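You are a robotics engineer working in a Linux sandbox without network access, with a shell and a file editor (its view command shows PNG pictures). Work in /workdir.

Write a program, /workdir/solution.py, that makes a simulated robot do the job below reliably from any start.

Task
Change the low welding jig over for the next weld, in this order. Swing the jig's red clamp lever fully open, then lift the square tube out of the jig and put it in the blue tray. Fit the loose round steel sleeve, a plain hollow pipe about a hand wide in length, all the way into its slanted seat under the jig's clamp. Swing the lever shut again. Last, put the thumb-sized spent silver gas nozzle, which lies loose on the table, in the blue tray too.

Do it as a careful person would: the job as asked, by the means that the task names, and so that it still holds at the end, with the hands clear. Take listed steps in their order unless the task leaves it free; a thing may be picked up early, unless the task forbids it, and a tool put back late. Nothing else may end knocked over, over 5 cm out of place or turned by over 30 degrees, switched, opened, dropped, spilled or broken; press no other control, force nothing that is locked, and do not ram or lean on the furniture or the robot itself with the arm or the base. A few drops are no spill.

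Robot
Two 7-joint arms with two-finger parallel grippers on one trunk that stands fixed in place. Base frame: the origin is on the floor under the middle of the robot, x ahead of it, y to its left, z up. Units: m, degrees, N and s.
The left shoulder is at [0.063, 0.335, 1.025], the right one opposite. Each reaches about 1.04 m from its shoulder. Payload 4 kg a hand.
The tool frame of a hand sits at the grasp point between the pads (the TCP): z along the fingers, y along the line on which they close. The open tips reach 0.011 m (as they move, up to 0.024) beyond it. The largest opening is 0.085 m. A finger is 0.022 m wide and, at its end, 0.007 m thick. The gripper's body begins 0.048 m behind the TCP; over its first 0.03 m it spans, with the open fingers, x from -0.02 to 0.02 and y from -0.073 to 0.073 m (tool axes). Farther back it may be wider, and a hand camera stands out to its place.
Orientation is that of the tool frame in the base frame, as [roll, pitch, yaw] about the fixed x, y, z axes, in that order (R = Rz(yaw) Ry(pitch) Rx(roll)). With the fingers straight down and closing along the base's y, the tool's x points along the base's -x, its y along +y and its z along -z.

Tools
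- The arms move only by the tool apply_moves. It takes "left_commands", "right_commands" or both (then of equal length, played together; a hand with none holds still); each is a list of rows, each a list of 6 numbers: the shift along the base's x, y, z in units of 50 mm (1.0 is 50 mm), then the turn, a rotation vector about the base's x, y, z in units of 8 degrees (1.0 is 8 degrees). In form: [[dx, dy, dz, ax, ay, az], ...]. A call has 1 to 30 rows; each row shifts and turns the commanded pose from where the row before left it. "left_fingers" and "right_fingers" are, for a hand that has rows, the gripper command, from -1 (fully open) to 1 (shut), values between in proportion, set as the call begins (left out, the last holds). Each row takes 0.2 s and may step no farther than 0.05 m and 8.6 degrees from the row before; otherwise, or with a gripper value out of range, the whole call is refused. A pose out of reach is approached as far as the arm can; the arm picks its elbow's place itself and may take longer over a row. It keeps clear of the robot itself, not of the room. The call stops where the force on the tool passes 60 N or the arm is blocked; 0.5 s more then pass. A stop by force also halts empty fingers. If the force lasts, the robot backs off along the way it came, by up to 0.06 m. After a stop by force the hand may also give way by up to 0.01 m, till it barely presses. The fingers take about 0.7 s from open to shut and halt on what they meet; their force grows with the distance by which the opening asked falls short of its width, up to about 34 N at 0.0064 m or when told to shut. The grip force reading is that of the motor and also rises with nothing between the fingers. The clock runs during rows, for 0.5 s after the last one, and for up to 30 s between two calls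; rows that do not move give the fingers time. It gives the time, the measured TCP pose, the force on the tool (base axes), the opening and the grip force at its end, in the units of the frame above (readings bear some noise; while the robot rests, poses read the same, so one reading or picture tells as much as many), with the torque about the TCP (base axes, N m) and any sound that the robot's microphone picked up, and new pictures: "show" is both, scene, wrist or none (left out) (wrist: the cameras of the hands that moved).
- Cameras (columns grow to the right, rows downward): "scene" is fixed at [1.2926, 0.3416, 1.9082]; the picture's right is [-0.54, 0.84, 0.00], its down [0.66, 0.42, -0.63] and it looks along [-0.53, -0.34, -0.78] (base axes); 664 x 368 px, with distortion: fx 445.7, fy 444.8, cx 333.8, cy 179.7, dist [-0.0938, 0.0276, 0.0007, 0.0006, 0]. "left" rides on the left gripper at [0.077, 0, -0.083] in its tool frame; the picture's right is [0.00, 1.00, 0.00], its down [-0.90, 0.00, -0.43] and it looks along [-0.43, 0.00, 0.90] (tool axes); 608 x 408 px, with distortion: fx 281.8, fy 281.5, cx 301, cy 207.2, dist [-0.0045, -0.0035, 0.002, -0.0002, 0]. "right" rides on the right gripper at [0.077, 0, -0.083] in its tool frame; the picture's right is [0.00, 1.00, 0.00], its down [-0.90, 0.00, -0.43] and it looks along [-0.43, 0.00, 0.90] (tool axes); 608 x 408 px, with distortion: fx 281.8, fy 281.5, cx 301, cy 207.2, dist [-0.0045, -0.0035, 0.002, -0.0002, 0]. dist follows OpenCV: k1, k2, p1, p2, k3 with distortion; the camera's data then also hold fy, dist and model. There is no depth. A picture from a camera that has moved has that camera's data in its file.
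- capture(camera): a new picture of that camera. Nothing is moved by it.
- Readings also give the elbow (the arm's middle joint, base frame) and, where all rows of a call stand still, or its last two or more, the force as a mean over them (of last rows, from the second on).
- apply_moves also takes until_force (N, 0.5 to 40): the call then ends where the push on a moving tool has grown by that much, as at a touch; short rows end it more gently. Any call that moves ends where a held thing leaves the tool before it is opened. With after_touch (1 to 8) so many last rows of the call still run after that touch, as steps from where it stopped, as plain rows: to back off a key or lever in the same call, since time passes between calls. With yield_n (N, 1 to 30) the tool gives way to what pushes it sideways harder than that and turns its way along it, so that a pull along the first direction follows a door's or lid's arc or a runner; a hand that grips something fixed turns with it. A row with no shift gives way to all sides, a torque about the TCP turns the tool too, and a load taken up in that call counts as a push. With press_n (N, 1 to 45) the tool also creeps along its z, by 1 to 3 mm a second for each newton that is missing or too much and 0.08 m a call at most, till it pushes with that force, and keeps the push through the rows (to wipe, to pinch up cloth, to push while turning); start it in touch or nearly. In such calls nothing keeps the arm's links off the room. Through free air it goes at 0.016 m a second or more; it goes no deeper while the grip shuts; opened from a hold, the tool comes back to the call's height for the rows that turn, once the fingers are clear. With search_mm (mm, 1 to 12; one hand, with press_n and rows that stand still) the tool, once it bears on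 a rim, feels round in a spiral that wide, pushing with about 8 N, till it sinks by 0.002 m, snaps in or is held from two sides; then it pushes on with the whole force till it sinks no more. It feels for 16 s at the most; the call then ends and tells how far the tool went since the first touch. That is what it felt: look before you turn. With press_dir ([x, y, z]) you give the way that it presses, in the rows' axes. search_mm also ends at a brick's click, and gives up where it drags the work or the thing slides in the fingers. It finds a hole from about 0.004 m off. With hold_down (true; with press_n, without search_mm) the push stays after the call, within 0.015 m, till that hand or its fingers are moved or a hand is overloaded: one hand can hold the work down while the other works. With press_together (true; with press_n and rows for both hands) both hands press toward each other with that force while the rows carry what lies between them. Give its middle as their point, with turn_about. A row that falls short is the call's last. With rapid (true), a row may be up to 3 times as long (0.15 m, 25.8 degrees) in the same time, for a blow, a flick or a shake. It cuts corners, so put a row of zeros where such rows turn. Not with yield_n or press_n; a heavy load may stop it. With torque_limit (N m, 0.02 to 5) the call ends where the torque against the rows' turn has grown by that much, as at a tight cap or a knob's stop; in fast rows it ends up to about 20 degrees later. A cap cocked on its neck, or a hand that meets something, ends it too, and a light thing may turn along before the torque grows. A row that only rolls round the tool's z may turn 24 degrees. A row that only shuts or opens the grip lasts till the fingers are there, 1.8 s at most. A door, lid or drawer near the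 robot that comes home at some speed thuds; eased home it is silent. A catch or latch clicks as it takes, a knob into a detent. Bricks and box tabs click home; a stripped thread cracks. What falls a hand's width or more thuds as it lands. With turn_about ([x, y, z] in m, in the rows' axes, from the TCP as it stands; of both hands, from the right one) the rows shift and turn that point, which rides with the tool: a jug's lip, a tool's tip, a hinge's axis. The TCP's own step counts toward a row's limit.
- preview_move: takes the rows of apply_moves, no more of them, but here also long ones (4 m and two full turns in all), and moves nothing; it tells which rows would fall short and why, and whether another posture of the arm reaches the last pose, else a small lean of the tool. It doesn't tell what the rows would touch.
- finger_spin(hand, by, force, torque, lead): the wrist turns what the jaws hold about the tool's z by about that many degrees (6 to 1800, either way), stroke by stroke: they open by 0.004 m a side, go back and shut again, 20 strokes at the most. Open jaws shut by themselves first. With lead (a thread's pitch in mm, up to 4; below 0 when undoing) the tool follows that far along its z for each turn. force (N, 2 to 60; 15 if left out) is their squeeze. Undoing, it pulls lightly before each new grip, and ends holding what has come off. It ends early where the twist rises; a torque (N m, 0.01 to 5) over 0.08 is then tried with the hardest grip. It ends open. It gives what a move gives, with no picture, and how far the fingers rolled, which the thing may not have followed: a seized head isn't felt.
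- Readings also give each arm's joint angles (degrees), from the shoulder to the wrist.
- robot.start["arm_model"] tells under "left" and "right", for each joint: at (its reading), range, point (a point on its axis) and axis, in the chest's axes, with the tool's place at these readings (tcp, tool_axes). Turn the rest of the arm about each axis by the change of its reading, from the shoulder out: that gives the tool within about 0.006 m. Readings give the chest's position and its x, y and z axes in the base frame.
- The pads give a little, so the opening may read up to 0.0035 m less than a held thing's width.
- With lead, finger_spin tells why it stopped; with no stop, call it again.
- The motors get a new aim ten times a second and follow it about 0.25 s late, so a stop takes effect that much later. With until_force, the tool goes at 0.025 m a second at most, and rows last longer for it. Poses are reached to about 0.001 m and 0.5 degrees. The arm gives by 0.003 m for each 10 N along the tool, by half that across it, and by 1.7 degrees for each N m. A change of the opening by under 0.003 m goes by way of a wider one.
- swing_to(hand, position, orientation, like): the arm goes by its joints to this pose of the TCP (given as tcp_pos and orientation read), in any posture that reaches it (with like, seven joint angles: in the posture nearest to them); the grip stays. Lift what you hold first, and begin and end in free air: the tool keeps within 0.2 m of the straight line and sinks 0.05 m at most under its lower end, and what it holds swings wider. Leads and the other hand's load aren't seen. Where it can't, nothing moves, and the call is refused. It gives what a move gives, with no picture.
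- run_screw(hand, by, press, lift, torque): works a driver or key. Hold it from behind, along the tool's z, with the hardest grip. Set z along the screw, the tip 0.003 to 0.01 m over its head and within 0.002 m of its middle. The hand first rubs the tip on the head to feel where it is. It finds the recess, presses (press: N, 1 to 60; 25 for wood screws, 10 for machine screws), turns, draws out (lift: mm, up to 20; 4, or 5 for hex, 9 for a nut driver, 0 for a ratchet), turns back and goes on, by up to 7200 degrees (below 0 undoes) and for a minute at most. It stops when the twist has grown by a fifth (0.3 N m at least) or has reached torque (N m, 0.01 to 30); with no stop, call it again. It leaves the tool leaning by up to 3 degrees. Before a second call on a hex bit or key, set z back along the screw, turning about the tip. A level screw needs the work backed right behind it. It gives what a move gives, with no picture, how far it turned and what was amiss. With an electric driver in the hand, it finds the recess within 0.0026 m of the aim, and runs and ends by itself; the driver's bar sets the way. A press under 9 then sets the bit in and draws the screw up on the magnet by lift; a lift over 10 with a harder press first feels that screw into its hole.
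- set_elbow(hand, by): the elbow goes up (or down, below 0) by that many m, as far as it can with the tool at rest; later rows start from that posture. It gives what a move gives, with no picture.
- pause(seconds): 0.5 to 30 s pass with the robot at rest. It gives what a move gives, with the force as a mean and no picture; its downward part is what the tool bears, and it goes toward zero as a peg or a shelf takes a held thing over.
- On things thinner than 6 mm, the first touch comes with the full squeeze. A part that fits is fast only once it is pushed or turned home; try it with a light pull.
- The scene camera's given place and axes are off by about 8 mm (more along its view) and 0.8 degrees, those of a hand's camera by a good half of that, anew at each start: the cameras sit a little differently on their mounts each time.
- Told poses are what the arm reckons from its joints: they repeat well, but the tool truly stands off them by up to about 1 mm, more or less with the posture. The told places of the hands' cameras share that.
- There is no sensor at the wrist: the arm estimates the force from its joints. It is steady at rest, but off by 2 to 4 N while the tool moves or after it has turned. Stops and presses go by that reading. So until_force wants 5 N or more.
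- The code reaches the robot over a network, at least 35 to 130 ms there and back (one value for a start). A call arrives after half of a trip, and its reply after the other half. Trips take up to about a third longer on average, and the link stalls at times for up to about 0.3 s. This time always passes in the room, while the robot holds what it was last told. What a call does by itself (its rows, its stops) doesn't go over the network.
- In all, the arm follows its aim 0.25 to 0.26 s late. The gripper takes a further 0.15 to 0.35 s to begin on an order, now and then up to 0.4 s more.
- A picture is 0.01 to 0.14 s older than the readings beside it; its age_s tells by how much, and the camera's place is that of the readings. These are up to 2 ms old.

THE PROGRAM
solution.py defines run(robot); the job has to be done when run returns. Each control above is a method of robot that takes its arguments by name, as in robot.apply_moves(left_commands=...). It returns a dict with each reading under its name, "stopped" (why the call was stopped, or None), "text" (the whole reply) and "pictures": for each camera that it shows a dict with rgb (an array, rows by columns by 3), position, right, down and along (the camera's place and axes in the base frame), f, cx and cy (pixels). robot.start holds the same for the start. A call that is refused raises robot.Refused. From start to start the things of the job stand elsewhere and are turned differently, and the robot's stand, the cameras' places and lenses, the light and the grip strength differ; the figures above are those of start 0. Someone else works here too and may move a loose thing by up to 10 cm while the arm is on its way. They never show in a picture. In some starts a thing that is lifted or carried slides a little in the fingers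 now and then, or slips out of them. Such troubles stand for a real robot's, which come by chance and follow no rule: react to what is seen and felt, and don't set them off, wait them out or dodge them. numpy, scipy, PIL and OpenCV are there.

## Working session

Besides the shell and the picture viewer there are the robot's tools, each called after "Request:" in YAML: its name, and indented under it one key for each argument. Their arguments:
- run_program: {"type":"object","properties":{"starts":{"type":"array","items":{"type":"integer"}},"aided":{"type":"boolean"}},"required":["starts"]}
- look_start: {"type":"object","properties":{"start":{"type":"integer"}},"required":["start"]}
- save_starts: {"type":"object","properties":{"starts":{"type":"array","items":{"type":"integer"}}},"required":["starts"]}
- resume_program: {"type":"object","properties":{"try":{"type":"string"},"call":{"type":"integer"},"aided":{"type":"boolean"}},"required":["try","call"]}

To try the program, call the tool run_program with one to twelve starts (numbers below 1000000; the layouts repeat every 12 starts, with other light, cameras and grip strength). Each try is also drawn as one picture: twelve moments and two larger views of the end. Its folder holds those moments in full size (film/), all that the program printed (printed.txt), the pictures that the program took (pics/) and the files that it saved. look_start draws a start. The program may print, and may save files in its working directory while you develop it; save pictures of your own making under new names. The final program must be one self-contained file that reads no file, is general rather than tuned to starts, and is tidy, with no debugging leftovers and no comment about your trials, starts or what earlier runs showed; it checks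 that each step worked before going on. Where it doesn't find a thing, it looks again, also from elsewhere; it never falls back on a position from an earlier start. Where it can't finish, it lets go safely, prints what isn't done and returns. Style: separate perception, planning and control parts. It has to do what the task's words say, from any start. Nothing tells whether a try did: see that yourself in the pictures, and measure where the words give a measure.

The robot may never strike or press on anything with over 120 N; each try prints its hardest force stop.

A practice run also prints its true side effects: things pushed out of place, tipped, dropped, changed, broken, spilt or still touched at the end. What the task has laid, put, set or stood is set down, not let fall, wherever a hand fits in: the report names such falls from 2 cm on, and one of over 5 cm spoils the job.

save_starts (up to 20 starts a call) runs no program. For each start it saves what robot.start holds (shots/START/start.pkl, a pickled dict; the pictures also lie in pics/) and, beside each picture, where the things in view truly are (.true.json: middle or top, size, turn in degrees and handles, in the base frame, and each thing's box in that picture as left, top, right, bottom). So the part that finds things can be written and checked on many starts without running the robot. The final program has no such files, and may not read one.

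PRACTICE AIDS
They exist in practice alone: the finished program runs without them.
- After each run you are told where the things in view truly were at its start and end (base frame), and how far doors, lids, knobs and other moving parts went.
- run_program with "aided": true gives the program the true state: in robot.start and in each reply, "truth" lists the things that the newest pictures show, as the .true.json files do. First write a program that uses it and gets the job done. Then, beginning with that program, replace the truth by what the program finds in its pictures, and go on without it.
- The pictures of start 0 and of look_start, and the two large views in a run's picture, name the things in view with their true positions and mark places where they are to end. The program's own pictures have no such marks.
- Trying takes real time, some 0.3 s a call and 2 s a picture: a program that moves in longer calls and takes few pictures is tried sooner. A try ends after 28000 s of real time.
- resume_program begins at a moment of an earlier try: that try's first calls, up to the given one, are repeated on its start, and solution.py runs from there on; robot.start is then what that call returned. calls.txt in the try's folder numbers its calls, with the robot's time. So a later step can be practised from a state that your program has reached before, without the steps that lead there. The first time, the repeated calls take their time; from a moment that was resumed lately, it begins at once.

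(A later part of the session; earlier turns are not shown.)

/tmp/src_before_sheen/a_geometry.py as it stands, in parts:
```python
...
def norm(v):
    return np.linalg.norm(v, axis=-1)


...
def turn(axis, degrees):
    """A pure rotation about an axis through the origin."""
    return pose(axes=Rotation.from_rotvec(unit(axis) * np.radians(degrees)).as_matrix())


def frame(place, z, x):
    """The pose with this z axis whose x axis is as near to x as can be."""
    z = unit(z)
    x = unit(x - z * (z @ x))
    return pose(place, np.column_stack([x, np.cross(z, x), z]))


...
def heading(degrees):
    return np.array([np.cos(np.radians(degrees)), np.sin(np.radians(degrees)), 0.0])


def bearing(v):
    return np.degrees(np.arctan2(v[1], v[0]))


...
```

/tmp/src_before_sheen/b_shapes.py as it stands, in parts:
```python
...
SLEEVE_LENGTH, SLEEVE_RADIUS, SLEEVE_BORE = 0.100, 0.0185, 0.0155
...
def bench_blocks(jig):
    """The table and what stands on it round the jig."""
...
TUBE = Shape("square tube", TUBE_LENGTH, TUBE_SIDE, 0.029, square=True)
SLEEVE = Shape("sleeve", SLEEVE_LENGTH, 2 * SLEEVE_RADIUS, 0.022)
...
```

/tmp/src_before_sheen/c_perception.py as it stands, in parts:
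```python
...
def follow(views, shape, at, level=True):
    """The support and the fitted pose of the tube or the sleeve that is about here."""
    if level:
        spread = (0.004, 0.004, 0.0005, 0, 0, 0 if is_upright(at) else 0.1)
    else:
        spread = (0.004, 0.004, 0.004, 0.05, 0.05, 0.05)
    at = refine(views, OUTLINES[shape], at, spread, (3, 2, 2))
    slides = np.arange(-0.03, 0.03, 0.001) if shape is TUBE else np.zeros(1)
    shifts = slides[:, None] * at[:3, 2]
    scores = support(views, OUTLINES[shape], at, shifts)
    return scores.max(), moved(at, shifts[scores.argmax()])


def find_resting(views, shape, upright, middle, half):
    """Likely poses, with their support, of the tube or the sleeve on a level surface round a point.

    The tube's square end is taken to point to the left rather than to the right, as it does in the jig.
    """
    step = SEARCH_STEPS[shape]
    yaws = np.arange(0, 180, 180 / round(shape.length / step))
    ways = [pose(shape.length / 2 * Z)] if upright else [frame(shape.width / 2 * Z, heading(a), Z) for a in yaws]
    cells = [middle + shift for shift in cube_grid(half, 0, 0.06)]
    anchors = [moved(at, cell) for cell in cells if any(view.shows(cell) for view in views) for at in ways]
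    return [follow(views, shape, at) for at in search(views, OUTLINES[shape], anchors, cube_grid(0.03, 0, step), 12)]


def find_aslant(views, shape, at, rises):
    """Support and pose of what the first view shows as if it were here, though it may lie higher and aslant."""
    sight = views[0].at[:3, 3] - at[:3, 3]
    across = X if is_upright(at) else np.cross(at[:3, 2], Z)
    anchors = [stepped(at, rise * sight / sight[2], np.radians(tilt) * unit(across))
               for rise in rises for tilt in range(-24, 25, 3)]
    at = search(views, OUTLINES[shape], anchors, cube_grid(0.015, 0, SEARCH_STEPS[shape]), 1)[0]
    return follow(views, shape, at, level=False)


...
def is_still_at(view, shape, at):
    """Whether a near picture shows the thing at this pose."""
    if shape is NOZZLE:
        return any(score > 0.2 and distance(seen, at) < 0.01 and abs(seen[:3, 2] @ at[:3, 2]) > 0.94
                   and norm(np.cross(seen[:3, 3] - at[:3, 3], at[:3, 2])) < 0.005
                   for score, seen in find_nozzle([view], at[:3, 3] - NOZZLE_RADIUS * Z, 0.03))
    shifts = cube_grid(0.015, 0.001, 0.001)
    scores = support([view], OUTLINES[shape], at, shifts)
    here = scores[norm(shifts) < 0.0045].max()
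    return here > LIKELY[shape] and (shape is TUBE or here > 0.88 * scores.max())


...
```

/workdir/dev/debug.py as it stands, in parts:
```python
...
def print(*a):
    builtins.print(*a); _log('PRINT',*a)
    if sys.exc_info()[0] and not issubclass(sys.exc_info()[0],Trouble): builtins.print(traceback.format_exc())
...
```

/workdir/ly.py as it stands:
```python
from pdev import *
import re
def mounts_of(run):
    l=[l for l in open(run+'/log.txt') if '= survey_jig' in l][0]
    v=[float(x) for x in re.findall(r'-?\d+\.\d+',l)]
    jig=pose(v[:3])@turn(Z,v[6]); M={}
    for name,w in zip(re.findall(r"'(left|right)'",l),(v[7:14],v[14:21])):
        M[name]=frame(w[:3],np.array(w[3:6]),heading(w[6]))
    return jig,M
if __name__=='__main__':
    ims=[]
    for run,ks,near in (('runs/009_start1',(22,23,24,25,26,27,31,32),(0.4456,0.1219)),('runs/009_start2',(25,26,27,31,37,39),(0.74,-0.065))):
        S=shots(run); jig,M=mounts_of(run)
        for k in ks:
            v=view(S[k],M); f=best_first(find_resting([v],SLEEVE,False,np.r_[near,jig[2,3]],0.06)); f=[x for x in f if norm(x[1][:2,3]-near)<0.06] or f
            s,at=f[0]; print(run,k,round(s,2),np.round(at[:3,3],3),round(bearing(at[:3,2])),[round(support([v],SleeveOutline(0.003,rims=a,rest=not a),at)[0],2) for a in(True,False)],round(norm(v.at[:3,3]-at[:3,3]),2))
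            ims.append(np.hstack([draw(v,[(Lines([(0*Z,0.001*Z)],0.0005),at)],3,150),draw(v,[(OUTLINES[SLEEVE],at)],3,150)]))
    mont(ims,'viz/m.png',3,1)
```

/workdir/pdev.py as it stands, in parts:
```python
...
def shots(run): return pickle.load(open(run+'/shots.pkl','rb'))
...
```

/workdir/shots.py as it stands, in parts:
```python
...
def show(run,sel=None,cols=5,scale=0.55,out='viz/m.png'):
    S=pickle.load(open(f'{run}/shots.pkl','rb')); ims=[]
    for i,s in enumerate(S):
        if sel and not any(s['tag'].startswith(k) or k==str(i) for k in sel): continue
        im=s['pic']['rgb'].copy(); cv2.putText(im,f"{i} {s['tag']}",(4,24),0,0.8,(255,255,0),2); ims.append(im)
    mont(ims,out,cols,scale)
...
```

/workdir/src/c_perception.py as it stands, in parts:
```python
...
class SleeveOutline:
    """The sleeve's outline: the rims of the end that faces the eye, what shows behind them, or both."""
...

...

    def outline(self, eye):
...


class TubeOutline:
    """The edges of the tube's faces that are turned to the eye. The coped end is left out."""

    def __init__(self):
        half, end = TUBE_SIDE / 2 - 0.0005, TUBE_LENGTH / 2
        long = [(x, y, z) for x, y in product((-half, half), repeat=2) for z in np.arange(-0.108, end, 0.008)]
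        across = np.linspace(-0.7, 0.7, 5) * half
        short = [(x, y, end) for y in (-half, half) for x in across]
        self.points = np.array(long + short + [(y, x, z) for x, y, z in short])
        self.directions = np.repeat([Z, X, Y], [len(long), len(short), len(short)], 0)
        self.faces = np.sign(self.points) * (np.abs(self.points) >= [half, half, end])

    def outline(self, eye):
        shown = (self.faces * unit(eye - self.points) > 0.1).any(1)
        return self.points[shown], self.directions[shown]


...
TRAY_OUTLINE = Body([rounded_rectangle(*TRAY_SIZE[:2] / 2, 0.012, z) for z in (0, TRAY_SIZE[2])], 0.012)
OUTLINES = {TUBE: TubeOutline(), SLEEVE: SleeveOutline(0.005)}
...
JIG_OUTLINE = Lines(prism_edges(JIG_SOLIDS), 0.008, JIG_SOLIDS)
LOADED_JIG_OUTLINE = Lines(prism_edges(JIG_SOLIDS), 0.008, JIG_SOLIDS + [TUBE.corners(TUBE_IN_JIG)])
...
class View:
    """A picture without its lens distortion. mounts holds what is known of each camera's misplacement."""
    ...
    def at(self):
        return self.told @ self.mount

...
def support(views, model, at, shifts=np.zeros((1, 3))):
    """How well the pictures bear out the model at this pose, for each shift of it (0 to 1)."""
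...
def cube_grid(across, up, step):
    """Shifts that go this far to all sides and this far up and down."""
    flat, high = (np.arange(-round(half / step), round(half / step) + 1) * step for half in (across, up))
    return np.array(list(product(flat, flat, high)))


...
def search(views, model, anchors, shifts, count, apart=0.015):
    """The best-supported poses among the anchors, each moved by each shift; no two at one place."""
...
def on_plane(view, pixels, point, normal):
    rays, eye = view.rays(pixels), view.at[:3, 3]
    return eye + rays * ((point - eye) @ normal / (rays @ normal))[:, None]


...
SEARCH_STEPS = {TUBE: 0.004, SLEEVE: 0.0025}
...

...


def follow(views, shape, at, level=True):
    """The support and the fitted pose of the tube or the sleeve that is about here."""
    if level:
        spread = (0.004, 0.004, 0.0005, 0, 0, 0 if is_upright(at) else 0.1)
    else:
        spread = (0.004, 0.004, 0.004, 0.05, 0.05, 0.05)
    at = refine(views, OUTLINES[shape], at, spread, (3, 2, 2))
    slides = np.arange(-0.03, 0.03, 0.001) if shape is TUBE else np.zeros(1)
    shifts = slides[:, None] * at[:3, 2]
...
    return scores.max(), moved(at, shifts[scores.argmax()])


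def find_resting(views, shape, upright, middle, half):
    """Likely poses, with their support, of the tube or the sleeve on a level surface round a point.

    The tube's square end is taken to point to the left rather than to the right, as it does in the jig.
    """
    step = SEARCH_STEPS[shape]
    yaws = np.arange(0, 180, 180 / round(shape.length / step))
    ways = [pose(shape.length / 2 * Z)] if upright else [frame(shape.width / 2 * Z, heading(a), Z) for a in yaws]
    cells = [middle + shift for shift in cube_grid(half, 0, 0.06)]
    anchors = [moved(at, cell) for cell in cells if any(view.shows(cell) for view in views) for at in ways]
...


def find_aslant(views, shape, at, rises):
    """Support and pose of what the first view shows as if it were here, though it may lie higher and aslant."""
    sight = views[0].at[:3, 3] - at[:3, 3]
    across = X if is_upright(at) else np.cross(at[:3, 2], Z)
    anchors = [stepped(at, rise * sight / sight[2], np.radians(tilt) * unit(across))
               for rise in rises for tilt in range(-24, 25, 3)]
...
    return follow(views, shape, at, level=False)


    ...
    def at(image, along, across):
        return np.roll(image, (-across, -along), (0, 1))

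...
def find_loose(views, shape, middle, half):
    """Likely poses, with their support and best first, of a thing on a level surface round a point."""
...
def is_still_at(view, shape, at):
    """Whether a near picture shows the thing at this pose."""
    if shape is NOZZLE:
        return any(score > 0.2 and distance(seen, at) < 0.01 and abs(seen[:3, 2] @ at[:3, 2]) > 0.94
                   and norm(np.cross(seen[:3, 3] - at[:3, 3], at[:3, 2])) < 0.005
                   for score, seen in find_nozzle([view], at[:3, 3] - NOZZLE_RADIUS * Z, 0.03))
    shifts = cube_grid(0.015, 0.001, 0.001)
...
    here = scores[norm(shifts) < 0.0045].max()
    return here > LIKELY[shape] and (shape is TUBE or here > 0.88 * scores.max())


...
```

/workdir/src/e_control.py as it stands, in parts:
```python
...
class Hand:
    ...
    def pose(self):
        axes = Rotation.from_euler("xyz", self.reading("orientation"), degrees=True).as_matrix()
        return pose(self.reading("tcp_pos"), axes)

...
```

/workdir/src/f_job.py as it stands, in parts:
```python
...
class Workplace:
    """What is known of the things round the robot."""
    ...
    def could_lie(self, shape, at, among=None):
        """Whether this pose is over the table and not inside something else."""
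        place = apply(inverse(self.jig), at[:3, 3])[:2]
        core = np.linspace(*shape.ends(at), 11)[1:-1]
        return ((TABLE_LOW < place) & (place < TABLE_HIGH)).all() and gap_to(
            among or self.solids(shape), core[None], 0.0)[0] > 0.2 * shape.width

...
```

```bash
cd /workdir && cp -r src /tmp/src_before_sheen && python - <<'E'
p='src/c_perception.py'; s=open(p).read()
s=s.replace('''class TubeOutline:
''','''class StreakedSleeve(SleeveOutline):
    """The sleeve's outline and the glints that run along it. Lying down it mirrors the table, and its sides hardly show."""

    def outline(self, eye):
        points, directions = super().outline(eye)
        count = int(SLEEVE_LENGTH * norm(eye[:2]) / norm(eye) / 0.012) + 1
        glints = [SLEEVE_RADIUS * heading(bearing(eye) + side) + z * Z
                  for side in (-45, -22, 0, 22, 45) for z in np.linspace(-0.43, 0.43, count) * SLEEVE_LENGTH]
        return np.r_[points, glints], np.r_[directions, np.tile(Z, (len(glints), 1))]


class TubeOutline:
''')
s=s.replace('''OUTLINES = {TUBE: TubeOutline(), SLEEVE: SleeveOutline(0.005)}
''','''OUTLINES = {TUBE: TubeOutline(), SLEEVE: SleeveOutline(0.005)}
LYING_SLEEVE = StreakedSleeve(0.005)
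''')
s=s.replace('''def follow(views, shape, at, level=True):
''','''def looks(shape, at):
    """The edges by which the tube or the sleeve is known at this pose."""
    return LYING_SLEEVE if shape is SLEEVE and abs(at[2, 2]) < 0.5 else OUTLINES[shape]


def follow(views, shape, at, level=True):
''')
s=s.replace("scores = support(views, OUTLINES[shape], at, shifts)\n    return scores.max()","scores = support(views, looks(shape, at), at, shifts)\n    return scores.max()")
s=s.replace("""    return [follow(views, shape, at) for at in search(views, OUTLINES[shape], anchors, cube_grid(0.03, 0, step), 12)]""",
"""    found = search(views, looks(shape, ways[0]), anchors, cube_grid(0.03, 0, step), 12)
    return [follow(views, shape, at) for at in found]""")
s=s.replace("at = search(views, OUTLINES[shape], anchors, cube_grid(0.015, 0, SEARCH_STEPS[shape]), 1)[0]","at = search(views, looks(shape, at), anchors, cube_grid(0.015, 0, SEARCH_STEPS[shape]), 1)[0]")
s=s.replace("scores = support([view], OUTLINES[shape], at, shifts)","scores = support([view], looks(shape, at), at, shifts)")
open(p,'w').write(s)
E
cat > ly3.py <<'E'
from ly import *
import sys
g2=src('a','b','c','d','e','f'); globals().update({k:v for k,v in g2.items() if not k.startswith('__')})
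def world(run):
    jig,M=mounts_of(run)
    l=[l for l in open(run+'/log.txt') if '= find_tray' in l][0]; v=[float(x) for x in re.findall(r'-?\d+\.\d+',l)]
    W=Workplace(); W.jig=jig; W.tray=pose(v[:3])@turn(Z,v[6]); W.lever=55
    l=[l for l in open(run+'/log.txt') if '= find_loose' in l][2]; v=[float(x) for x in re.findall(r'-?\d+\.\d+',l)]
    W.things[TUBE]=frame(v[1:4],np.array(v[4:7]),Z)
    return W,M
if __name__=='__main__':
  run=sys.argv[1]; true=eval(sys.argv[2]); S=shots(run); W,M=world(run)
  L=open(run+'/log.txt').read().split('FAULT')[1].split('\n'); groups=[]
  for i,l in enumerate(L):
    if l.startswith('shot') and 'fit_sleeve/locate/seek/look_out' in l:
        k=int(l.split()[1]); nxt=[x for x in L[i+1:i+5] if x.startswith('  =')]
        if any('pin_down' in x for x in nxt[:3]): groups[-1].append(k)
        else: groups.append([k])
  for gk in groups:
    V=[View(S[k]['pic'],S[k]['camera'],M,S[k]['width']) for k in gk]
    mid=on_plane(V[0],V[0].centre[None],W.jig[:3,3],Z)[0]
    f=[(s,at) for s,at in find_loose(V[:1],SLEEVE,mid,0.2) if W.could_lie(SLEEVE,at,bench_blocks(W.jig))]
    print(gk,'first:',[(round(s,2),'T' if norm(at[:2,3]-true)<0.02 else 'f' if W.could_lie(SLEEVE,at) else 'x') for s,at in f[:5]])
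    for v in V[1:]:
        c=on_plane(v,v.centre[None],W.jig[:3,3]+0.0185*Z,Z)[0]; c[2]=W.table
        r=find_loose([V[0],v],SLEEVE,c,0.025)
        if not r: continue
        a=find_aslant([V[0],v],SLEEVE,r[0][1],np.arange(0,0.11,0.005))
        print('     pin',[(round(s,2),'T' if norm(at[:2,3]-true)<0.02 else 'f' if W.could_lie(SLEEVE,at) else 'x') for s,at in (r[0],a)],flush=True)
E
(timeout 560 python ly3.py runs/009_start1 "(0.4456,0.1205)" > /tmp/o1.txt 2>&1; timeout 400 python ly3.py runs/009_start0 "(0,0)" > /tmp/o0.txt 2>&1) & timeout 560 python ly3.py runs/009_start2 "(0.748,-0.065)" > /tmp/o2.txt 2>&1; wait; sed -e 's/np.float64//g' /tmp/o1.txt; echo; sed -e 's/np.float64//g' /tmp/o2.txt; echo; sed -e 's/np.float64//g' /tmp/o0.txt
```

```text
[22, 23, 24] first: [((0.39), 'T'), ((0.32), 'f'), ((0.3), 'T'), ((0.29), 'x'), ((0.18), 'x')]
     pin [((0.4), 'T'), ((0.44), 'T')]
     pin [((0.4), 'T'), ((0.43), 'T')]
[25, 26, 27] first: [((0.45), 'T'), ((0.38), 'f'), ((0.37), 'T'), ((0.35), 'f'), ((0.26), 'x')]
     pin [((0.42), 'T'), ((0.45), 'T')]
     pin [((0.19), 'f'), ((0.41), 'T')]
[28, 29, 30] first: [((0.23), 'f'), ((0.23), 'f'), ((0.22), 'f'), ((0.22), 'f'), ((0.2), 'f')]
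     pin [((0.19), 'f'), ((0.2), 'f')]
     pin [((0.24), 'f'), ((0.24), 'f')]
[31, 32] first: [((0.52), 'T'), ((0.27), 'f'), ((0.27), 'x'), ((0.23), 'f'), ((0.22), 'x')]
     pin [((0.47), 'T'), ((0.49), 'T')]

[25, 26, 27] first: [((0.42), 'T'), ((0.29), 'f'), ((0.27), 'x'), ((0.26), 'f'), ((0.16), 'f')]
     pin [((0.41), 'T'), ((0.41), 'T')]
     pin [((0.26), 'x'), ((0.26), 'x')]
[28, 29, 30] first: [((0.24), 'f'), ((0.24), 'x'), ((0.23), 'f'), ((0.21), 'x'), ((0.2), 'f')]
     pin [((0.17), 'x'), ((0.2), 'x')]
     pin [((0.18), 'x'), ((0.17), 'x')]
[31, 32] first: [((0.36), 'x'), ((0.36), 'T'), ((0.27), 'x'), ((0.26), 'x'), ((0.26), 'f')]
     pin [((0.21), 'x'), ((0.29), 'x')]
[33] first: [((0.34), 'x'), ((0.27), 'f'), ((0.18), 'x'), ((0.18), 'f'), ((0.16), 'x')]
[34, 35, 36] first: [((0.29), 'f'), ((0.29), 'f'), ((0.27), 'f'), ((0.27), 'f'), ((0.27), 'f')]
     pin [((0.23), 'x'), ((0.23), 'x')]
     pin [((0.23), 'x'), ((0.28), 'x')]
[37, 38, 39] first: [((0.28), 'f'), ((0.24), 'f'), ((0.22), 'f'), ((0.21), 'f'), ((0.19), 'f')]
     pin [((0.2), 'f'), ((0.2), 'f')]
     pin [((0.26), 'f'), ((0.35), 'T')]
[40, 41] first: [((0.34), 'f'), ((0.27), 'f'), ((0.25), 'f'), ((0.24), 'f'), ((0.21), 'f')]
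     pin [((0.27), 'f'), ((0.27), 'f')]
[42, 43, 44] first: [((0.48), 'T'), ((0.42), 'T'), ((0.36), 'f'), ((0.28), 'x'), ((0.28), 'f')]
     pin [((0.42), 'T'), ((0.43), 'T')]
     pin [((0.22), 'f'), ((0.25), 'f')]
[45, 46, 47] first: [((0.29), 'x'), ((0.24), 'f'), ((0.23), 'f'), ((0.23), 'x'), ((0.22), 'f')]
     pin [((0.25), 'x'), ((0.23), 'x')]
     pin [((0.23), 'x'), ((0.23), 'x')]
[48, 49, 50] first: [((0.4), 'T'), ((0.3), 'f'), ((0.25), 'f'), ((0.24), 'x'), ((0.22), 'f')]
     pin [((0.43), 'T'), ((0.43), 'T')]
     pin [((0.29), 'f'), ((0.32), 'x')]
[51, 52, 53] first: [((0.39), 'x'), ((0.33), 'x'), ((0.32), 'f'), ((0.27), 'f'), ((0.19), 'f')]
     pin [((0.25), 'x'), ((0.3), 'f')]
     pin [((0.18), 'x'), ((0.22), 'f')]
[54, 55, 56] first: [((0.29), 'f'), ((0.28), 'f'), ((0.28), 'f'), ((0.27), 'f'), ((0.27), 'f')]
     pin [((0.21), 'x'), ((0.28), 'x')]
     pin [((0.21), 'x'), ((0.28), 'x')]
[57, 58, 59] first: [((0.29), 'f'), ((0.25), 'f'), ((0.25), 'f'), ((0.23), 'f'), ((0.22), 'f')]
     pin [((0.23), 'f'), ((0.23), 'f')]
     pin [((0.23), 'f'), ((0.22), 'f')]
[60, 61, 62] first: [((0.24), 'f'), ((0.23), 'f'), ((0.23), 'f'), ((0.22), 'f'), ((0.22), 'f')]
     pin [((0.2), 'f'), ((0.21), 'f')]
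     pin [((0.19), 'x'), ((0.22), 'x')]

[21, 22, 23] first: [((0.27), 'f'), ((0.23), 'f'), ((0.21), 'f'), ((0.16), 'f'), ((0.16), 'f')]
     pin [((0.16), 'f'), ((0.18), 'f')]
     pin [((0.28), 'x'), ((0.31), 'x')]
[24] first: [((0.24), 'f'), ((0.24), 'f'), ((0.23), 'f'), ((0.19), 'f'), ((0.16), 'f')]
[25, 26, 27] first: [((0.34), 'f'), ((0.31), 'x'), ((0.31), 'x'), ((0.3), 'x'), ((0.29), 'x')]
     pin [((0.31), 'f'), ((0.33), 'f')]
     pin [((0.3), 'f'), ((0.33), 'f')]
[28, 29] first: [((0.35), 'x'), ((0.3), 'f'), ((0.28), 'x'), ((0.26), 'x'), ((0.26), 'x')]
     pin [((0.19), 'x'), ((0.28), 'x')]
[30, 31, 32] first: [((0.24), 'f'), ((0.23), 'f'), ((0.21), 'f'), ((0.21), 'x'), ((0.19), 'f')]
     pin [((0.2), 'x'), ((0.27), 'x')]
     pin [((0.17), 'x'), ((0.21), 'x')]
[33, 34, 35] first: [((0.33), 'x'), ((0.32), 'f'), ((0.3), 'f'), ((0.24), 'f'), ((0.22), 'f')]
     pin [((0.31), 'f'), ((0.32), 'f')]
     pin [((0.29), 'x'), ((0.32), 'f')]
[36, 37, 38] first: [((0.36), 'f'), ((0.31), 'f'), ((0.29), 'x'), ((0.24), 'f'), ((0.23), 'f')]
     pin [((0.23), 'f'), ((0.22), 'f')]
     pin [((0.21), 'f'), ((0.21), 'f')]
[39, 40, 41] first: [((0.34), 'f'), ((0.29), 'f'), ((0.24), 'f'), ((0.18), 'f'), ((0.16), 'f')]
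     pin [((0.24), 'x'), ((0.31), 'x')]
     pin [((0.22), 'f'), ((0.31), 'f')]
[42, 43, 44] first: [((0.27), 'f'), ((0.26), 'f'), ((0.23), 'f'), ((0.19), 'f'), ((0.18), 'f')]
     pin [((0.19), 'f'), ((0.21), 'f')]
     pin [((0.19), 'f'), ((0.19), 'f')]
[45, 46, 47] first: [((0.33), 'x'), ((0.32), 'x'), ((0.32), 'x'), ((0.29), 'x'), ((0.28), 'x')]
     pin [((0.36), 'x'), ((0.39), 'x')]
     pin [((0.33), 'x'), ((0.37), 'x')]
[48, 49, 50] first: [((0.36), 'f'), ((0.35), 'x'), ((0.3), 'x'), ((0.28), 'f'), ((0.27), 'f')]
     pin [((0.28), 'f'), ((0.3), 'f')]
     pin [((0.25), 'x'), ((0.26), 'x')]
[51, 52, 53] first: [((0.28), 'f'), ((0.25), 'x'), ((0.24), 'x'), ((0.24), 'f'), ((0.21), 'f')]
     pin [((0.2), 'x'), ((0.26), 'x')]
     pin [((0.22), 'x'), ((0.2), 'x')]
[54, 55] first: [((0.38), 'x'), ((0.32), 'x'), ((0.31), 'f'), ((0.21), 'f'), ((0.2), 'f')]
     pin [((0.16), 'f'), ((0.19), 'f')]
[56, 57, 58] first: [((0.26), 'f'), ((0.24), 'f'), ((0.24), 'f'), ((0.22), 'f'), ((0.22), 'f')]
     pin [((0.2), 'f'), ((0.2), 'f')]
     pin [((0.18), 'f'), ((0.18), 'f')]
```

```bash
cd /workdir; ls; wc -l src/*.py; cat src/b_shapes.py
```

```text
__pycache__
build.sh
cal.pkl
dev
dev.py
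fake.py
fitmodel.py
he002.npy
he003.npy
ins.py
kin.py
lv.py
ly.py
ly2.py
ly3.py
m2.py
m3.py
mkfault.py
model.pkl
mont.py
mounts.pkl
n.txt
old
pdev.py
pics
runs
shots
shots.pkl
shots.py
sim.py
solution.py
src
start0
summ.py
t1.py
t10.py
t2.py
t3.py
t4.py
t5.py
t6.py
t7.py
t8.py
t9.py
tr1.py
viz
x1.py
x2.py
x3.py
x_lib.py
  111 src/a_geometry.py
  187 src/b_shapes.py
  604 src/c_perception.py
  391 src/d_planning.py
  181 src/e_control.py
  397 src/f_job.py
 1871 total


# ======================================================================================
# Shapes: sizes of the things and of the robot. Where things stand comes from pictures.
# ======================================================================================

# The jig's frame has its origin on the table under the lever's pivot, z up, y along
# the tube and x along the pivot.
SEAT_SLANT = 40.7
SEAT = pose((0, 0.0345, 0.0797)) @ turn(X, -SEAT_SLANT)    # foot of the seated sleeve, z its axis
LEVER_PIVOT = np.array([0, 0, 0.192])
LEVER_SWING = 55.0
HANDLE_SPAN, HANDLE_RADIUS = (0.024, 0.093), 0.0105         # the red part, from the pivot

# The table tops round the jig, and spots from over which a camera sees all of them.
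TABLE_LOW, TABLE_HIGH = np.array([-0.53, -0.30]), np.array([0.45, 0.95])
TABLE_SPOTS = np.array([(-0.13, 0.18, 0), (-0.37, -0.1, 0), (-0.37, 0.28, 0), (0.14, 0.15, 0),
                        (-0.08, 0.5, 0), (-0.37, 0.66, 0)])

# Loose things have their origin in their middle and z along their length.
TUBE_LENGTH, TUBE_SIDE = 0.257, 0.040
TUBE_IN_JIG = frame((0, 0.1825, 0.112), Y, X)
TUBE_BALANCE = 0.008                                       # from the middle to the square end
SLEEVE_LENGTH, SLEEVE_RADIUS, SLEEVE_BORE = 0.100, 0.0185, 0.0155
SLEEVE_IN_JIG = SEAT @ pose(SLEEVE_LENGTH / 2 * Z)
NOZZLE_LENGTH, NOZZLE_RADIUS = 0.056, 0.011

# The tray's frame has its origin on the table under its middle and x along its length.
TRAY_SIZE, TRAY_FLOOR = np.array([0.32, 0.24, 0.03]), 0.004

# The hand camera in the tool's frame: x right, y down, z along the view.
CAMERA = frame((0.0774, 0, -0.0834), (-0.4305, 0, 0.9026), Y)


def prism(x0, x1, outline):
    """Corners of a solid with this (y, z) outline that runs from x0 to x1; sizes in mm."""
    return np.array([(x, y, z) for x in (x0, x1) for y, z in outline]) / 1000


def slab(x0, x1, y0, y1, z0, z1):
    return prism(x0, x1, [(y0, z0), (y1, z0), (y1, z1), (y0, z1)])


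JIG_SOLIDS = [
    slab(-41, 41, -36.8, 327.2, 0, 27),                                              # base
    prism(-34, 34, [(-22.8, 27), (51.7, 27), (51.7, 62.7), (9.9, 98.7), (-22.8, 98.7)]),  # seat
    prism(-16, 16, [(48.2, 27), (76.5, 27), (76.5, 91), (68.4, 91), (48.2, 67)]),    # ledge
    slab(-29.5, 29.5, -25.1, -0.8, 98.7, 163.8),                                     # clamp post
    slab(-33.7, 33.7, 98.1, 143.5, 27, 92),                                          # tube rests
    slab(-33.7, 33.7, 232.8, 300, 27, 92),
    slab(-15.8, 15.8, 312.5, 322.1, 27, 120.2),                                      # end stop
] + [solid for s in (-1, 1) for solid in (
    prism(21.1 * s, 29.8 * s, [(42.6, 70.5), (21.7, 88.5), (27.7, 95.5), (48.6, 77.5)]),  # cheeks
    slab(21.8 * s, 31.6 * s, 121.9, 143.2, 92, 99.1),                                # tube guides
    slab(21.8 * s, 31.6 * s, 234.9, 297, 92, 106.9),
    prism(10.4 * s, 12.5 * s, [(-24.8, 163.8), (14.4, 163.8), (8.9, 200.8), (-14.4, 200.8)]),  # clamp
)]


@dataclass
class Block:
    """An obstacle: a box with these half sizes, rounded off by a radius."""
    at: np.ndarray
    half: tuple
    radius: float = 0.0


def block(at, x0, x1, y0, y1, z0, z1):
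    low, high = np.array([x0, y0, z0]), np.array([x1, y1, z1])
    return Block(at @ pose((low + high) / 2), (high - low) / 2)


def rod(a, b, radius):
    a, b = np.asarray(a, float), np.asarray(b, float)
    return Block(frame((a + b) / 2, b - a, np.array([0.53, 0.71, 0.13])), (0, 0, norm(b - a) / 2), radius)


def lever_pose(jig, angle):
    """The lever's frame: origin in the pivot, z along the handle."""
    return jig @ pose(LEVER_PIVOT) @ turn(X, angle)


def jig_blocks(jig):
    return [
        block(jig, -0.041, 0.041, -0.036, 0.328, 0, 0.028),
        block(jig, -0.034, 0.034, -0.022, 0.053, 0, 0.064),
        block(jig @ SEAT, -0.034, 0.034, -0.032, 0.024, -0.03, 0.009),
        block(jig, -0.016, 0.016, 0.049, 0.078, 0, 0.091),
        block(jig, -0.034, 0.034, -0.025, 0.004, 0, 0.166),
        block(jig, -0.016, 0.016, -0.025, 0.016, 0.16, 0.201),
        block(jig, -0.034, 0.034, 0.098, 0.145, 0, 0.1),
        block(jig, -0.034, 0.034, 0.233, 0.301, 0, 0.107),
        block(jig, -0.016, 0.016, 0.313, 0.323, 0, 0.121),
    ]


def lever_blocks(jig, angle):
    """The handle, and the arm with the pad, which swings up as the lever opens."""
    arm = jig @ pose((0, 0.008, 0.173)) @ turn(X, 94 * angle / LEVER_SWING)
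    return [rod(*apply(lever_pose(jig, angle), [(0, 0, 0.02), (0, 0, 0.085)]), HANDLE_RADIUS + 0.001),
            block(arm, -0.009, 0.009, 0, 0.066, -0.026, 0.012)]


def bench_blocks(jig):
    """The table and what stands on it round the jig."""
    return [
        block(jig, -0.56, 0.9, -0.42, 0.95, -0.06, 0),                 # table tops
        block(jig, -0.24, 0.40, -0.20, -0.175, 0, 0.68),               # spatter screen
        block(jig, -0.228, -0.188, -0.185, -0.14, 0, 0.14),            # its post and foot
        block(jig, -0.228, -0.188, -0.26, -0.028, 0, 0.035),
        block(jig, -0.19, 0.2, -0.135, -0.05, 0, 0.042),               # box section
        block(jig, 0.075, 0.5, 0.16, 0.25, 0, 0.035),                  # torch
        block(jig, -0.26, 0.9, -1.2, -0.26, 0, 0.3),                   # the next bench
        block(jig, -0.33, -0.26, -0.5, -0.37, 0, 0.15),
        block(jig, 0.24, 0.42, 0.33, 0.65, 0, 0.042),                  # finished brackets
        block(jig, -0.04, 0.072, 0.367, 0.412, 0, 0.04),
        block(jig, -0.22, -0.11, 0.344, 0.389, 0, 0.04),
        block(jig @ pose((0.02, 0.41, 0)) @ turn(Z, -33), -0.023, 0.023, -0.02, 0.25, 0, 0.042),
        block(jig @ pose((-0.165, 0.385, 0)) @ turn(Z, -33), -0.023, 0.023, -0.02, 0.25, 0, 0.042),
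    ]


def tray_blocks(tray):
    x, y, z = TRAY_SIZE[0] / 2, TRAY_SIZE[1] / 2, TRAY_SIZE[2]
    return [block(tray, -x, x, -y, y, 0, TRAY_FLOOR),
            block(tray, -x, x, y - 0.005, y, 0, z), block(tray, -x, x, -y, 0.005 - y, 0, z),
            block(tray, x - 0.005, x, -y, y, 0, z), block(tray, -x, 0.005 - x, -y, y, 0, z)]


def trunk_blocks():
    return [block(np.eye(4), -0.1, 0.185, -0.5, 0.5, 0.6, 0.745), rod((-0.05, 0, 0.7), (-0.05, 0, 1.8), 0.04),
            block(np.eye(4), -1.0, -0.35, -2, 2, 0, 2.5)]


@dataclass(frozen=True)
class Shape:
    """A loose thing, as far as gripping it and keeping clear of it go."""
    name: str
    length: float
    width: float
    radius: float      # of the balls that enclose it
    square: bool = False

    def block(self, at):
        rounding = 0 if self.square else 0.4 * self.width
        return Block(at, np.array([self.width, self.width, self.length]) / 2 - rounding, rounding)

    def ends(self, at):
        return apply(at, [-self.length / 2 * Z, self.length / 2 * Z])

    def corners(self, at):
        return apply(at, np.array(list(product((-0.5, 0.5), repeat=3))) * [self.width, self.width, self.length])

    def balls(self):
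        end = self.length / 2 - self.width / 4
        along = np.linspace(-end, end, int(self.length / self.width * 1.5) + 1)
        return np.array([(0, 0, z, self.radius) for z in along])


TUBE = Shape("square tube", TUBE_LENGTH, TUBE_SIDE, 0.029, square=True)
SLEEVE = Shape("sleeve", SLEEVE_LENGTH, 2 * SLEEVE_RADIUS, 0.022)
NOZZLE = Shape("gas nozzle", NOZZLE_LENGTH, 2 * NOZZLE_RADIUS, 0.013)

FULL_OPENING = 0.085
OPEN_PAD_EDGES = np.array([[(11, 43.1, -24), (11, 43.1, 2)], [(11, 50, -25), (11, 50, -13)],
                           [(11, 44, -27), (11, 49, -27)], [(-11, 43, -24), (-11, 43, 2)]]) / 1000


def finger_reach(opening):
    """How far the finger tips stand beyond the TCP."""
    return np.sqrt(0.057 ** 2 - (opening / 2 - 0.005) ** 2) - 0.032


def finger_balls(opening):
    """Balls (x, y, z, radius) in the tool's frame that enclose the fingers."""
    y, tip = opening / 2, finger_reach(opening)
    one = [(x, y + 0.0035, tip - z, 0.0045) for x in (-0.0075, 0.0075) for z in (0.0035, 0.016)]
    one += [(0, y + 0.008, tip - 0.029, 0.012), (0, y + 0.016, tip - 0.047, 0.015)]
    return np.array(one + [(x, -y, z, r) for x, y, z, r in one])


HAND_BALLS = np.array(
    [(0, y, -0.066, 0.021) for y in (-0.054, -0.027, 0, 0.027, 0.054)]
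    + [(0, 0, z, 0.043) for z in (-0.112, -0.15, -0.19, -0.23, -0.27)]
    + [(-0.042, 0, z, 0.02) for z in (-0.093, -0.11)]
    + [(0.082, 0, -0.095, 0.024), (0.056, 0, -0.115, 0.016)]
    + [(0.06, y, -0.15, 0.026) for y in (-0.028, 0, 0.028)])
```

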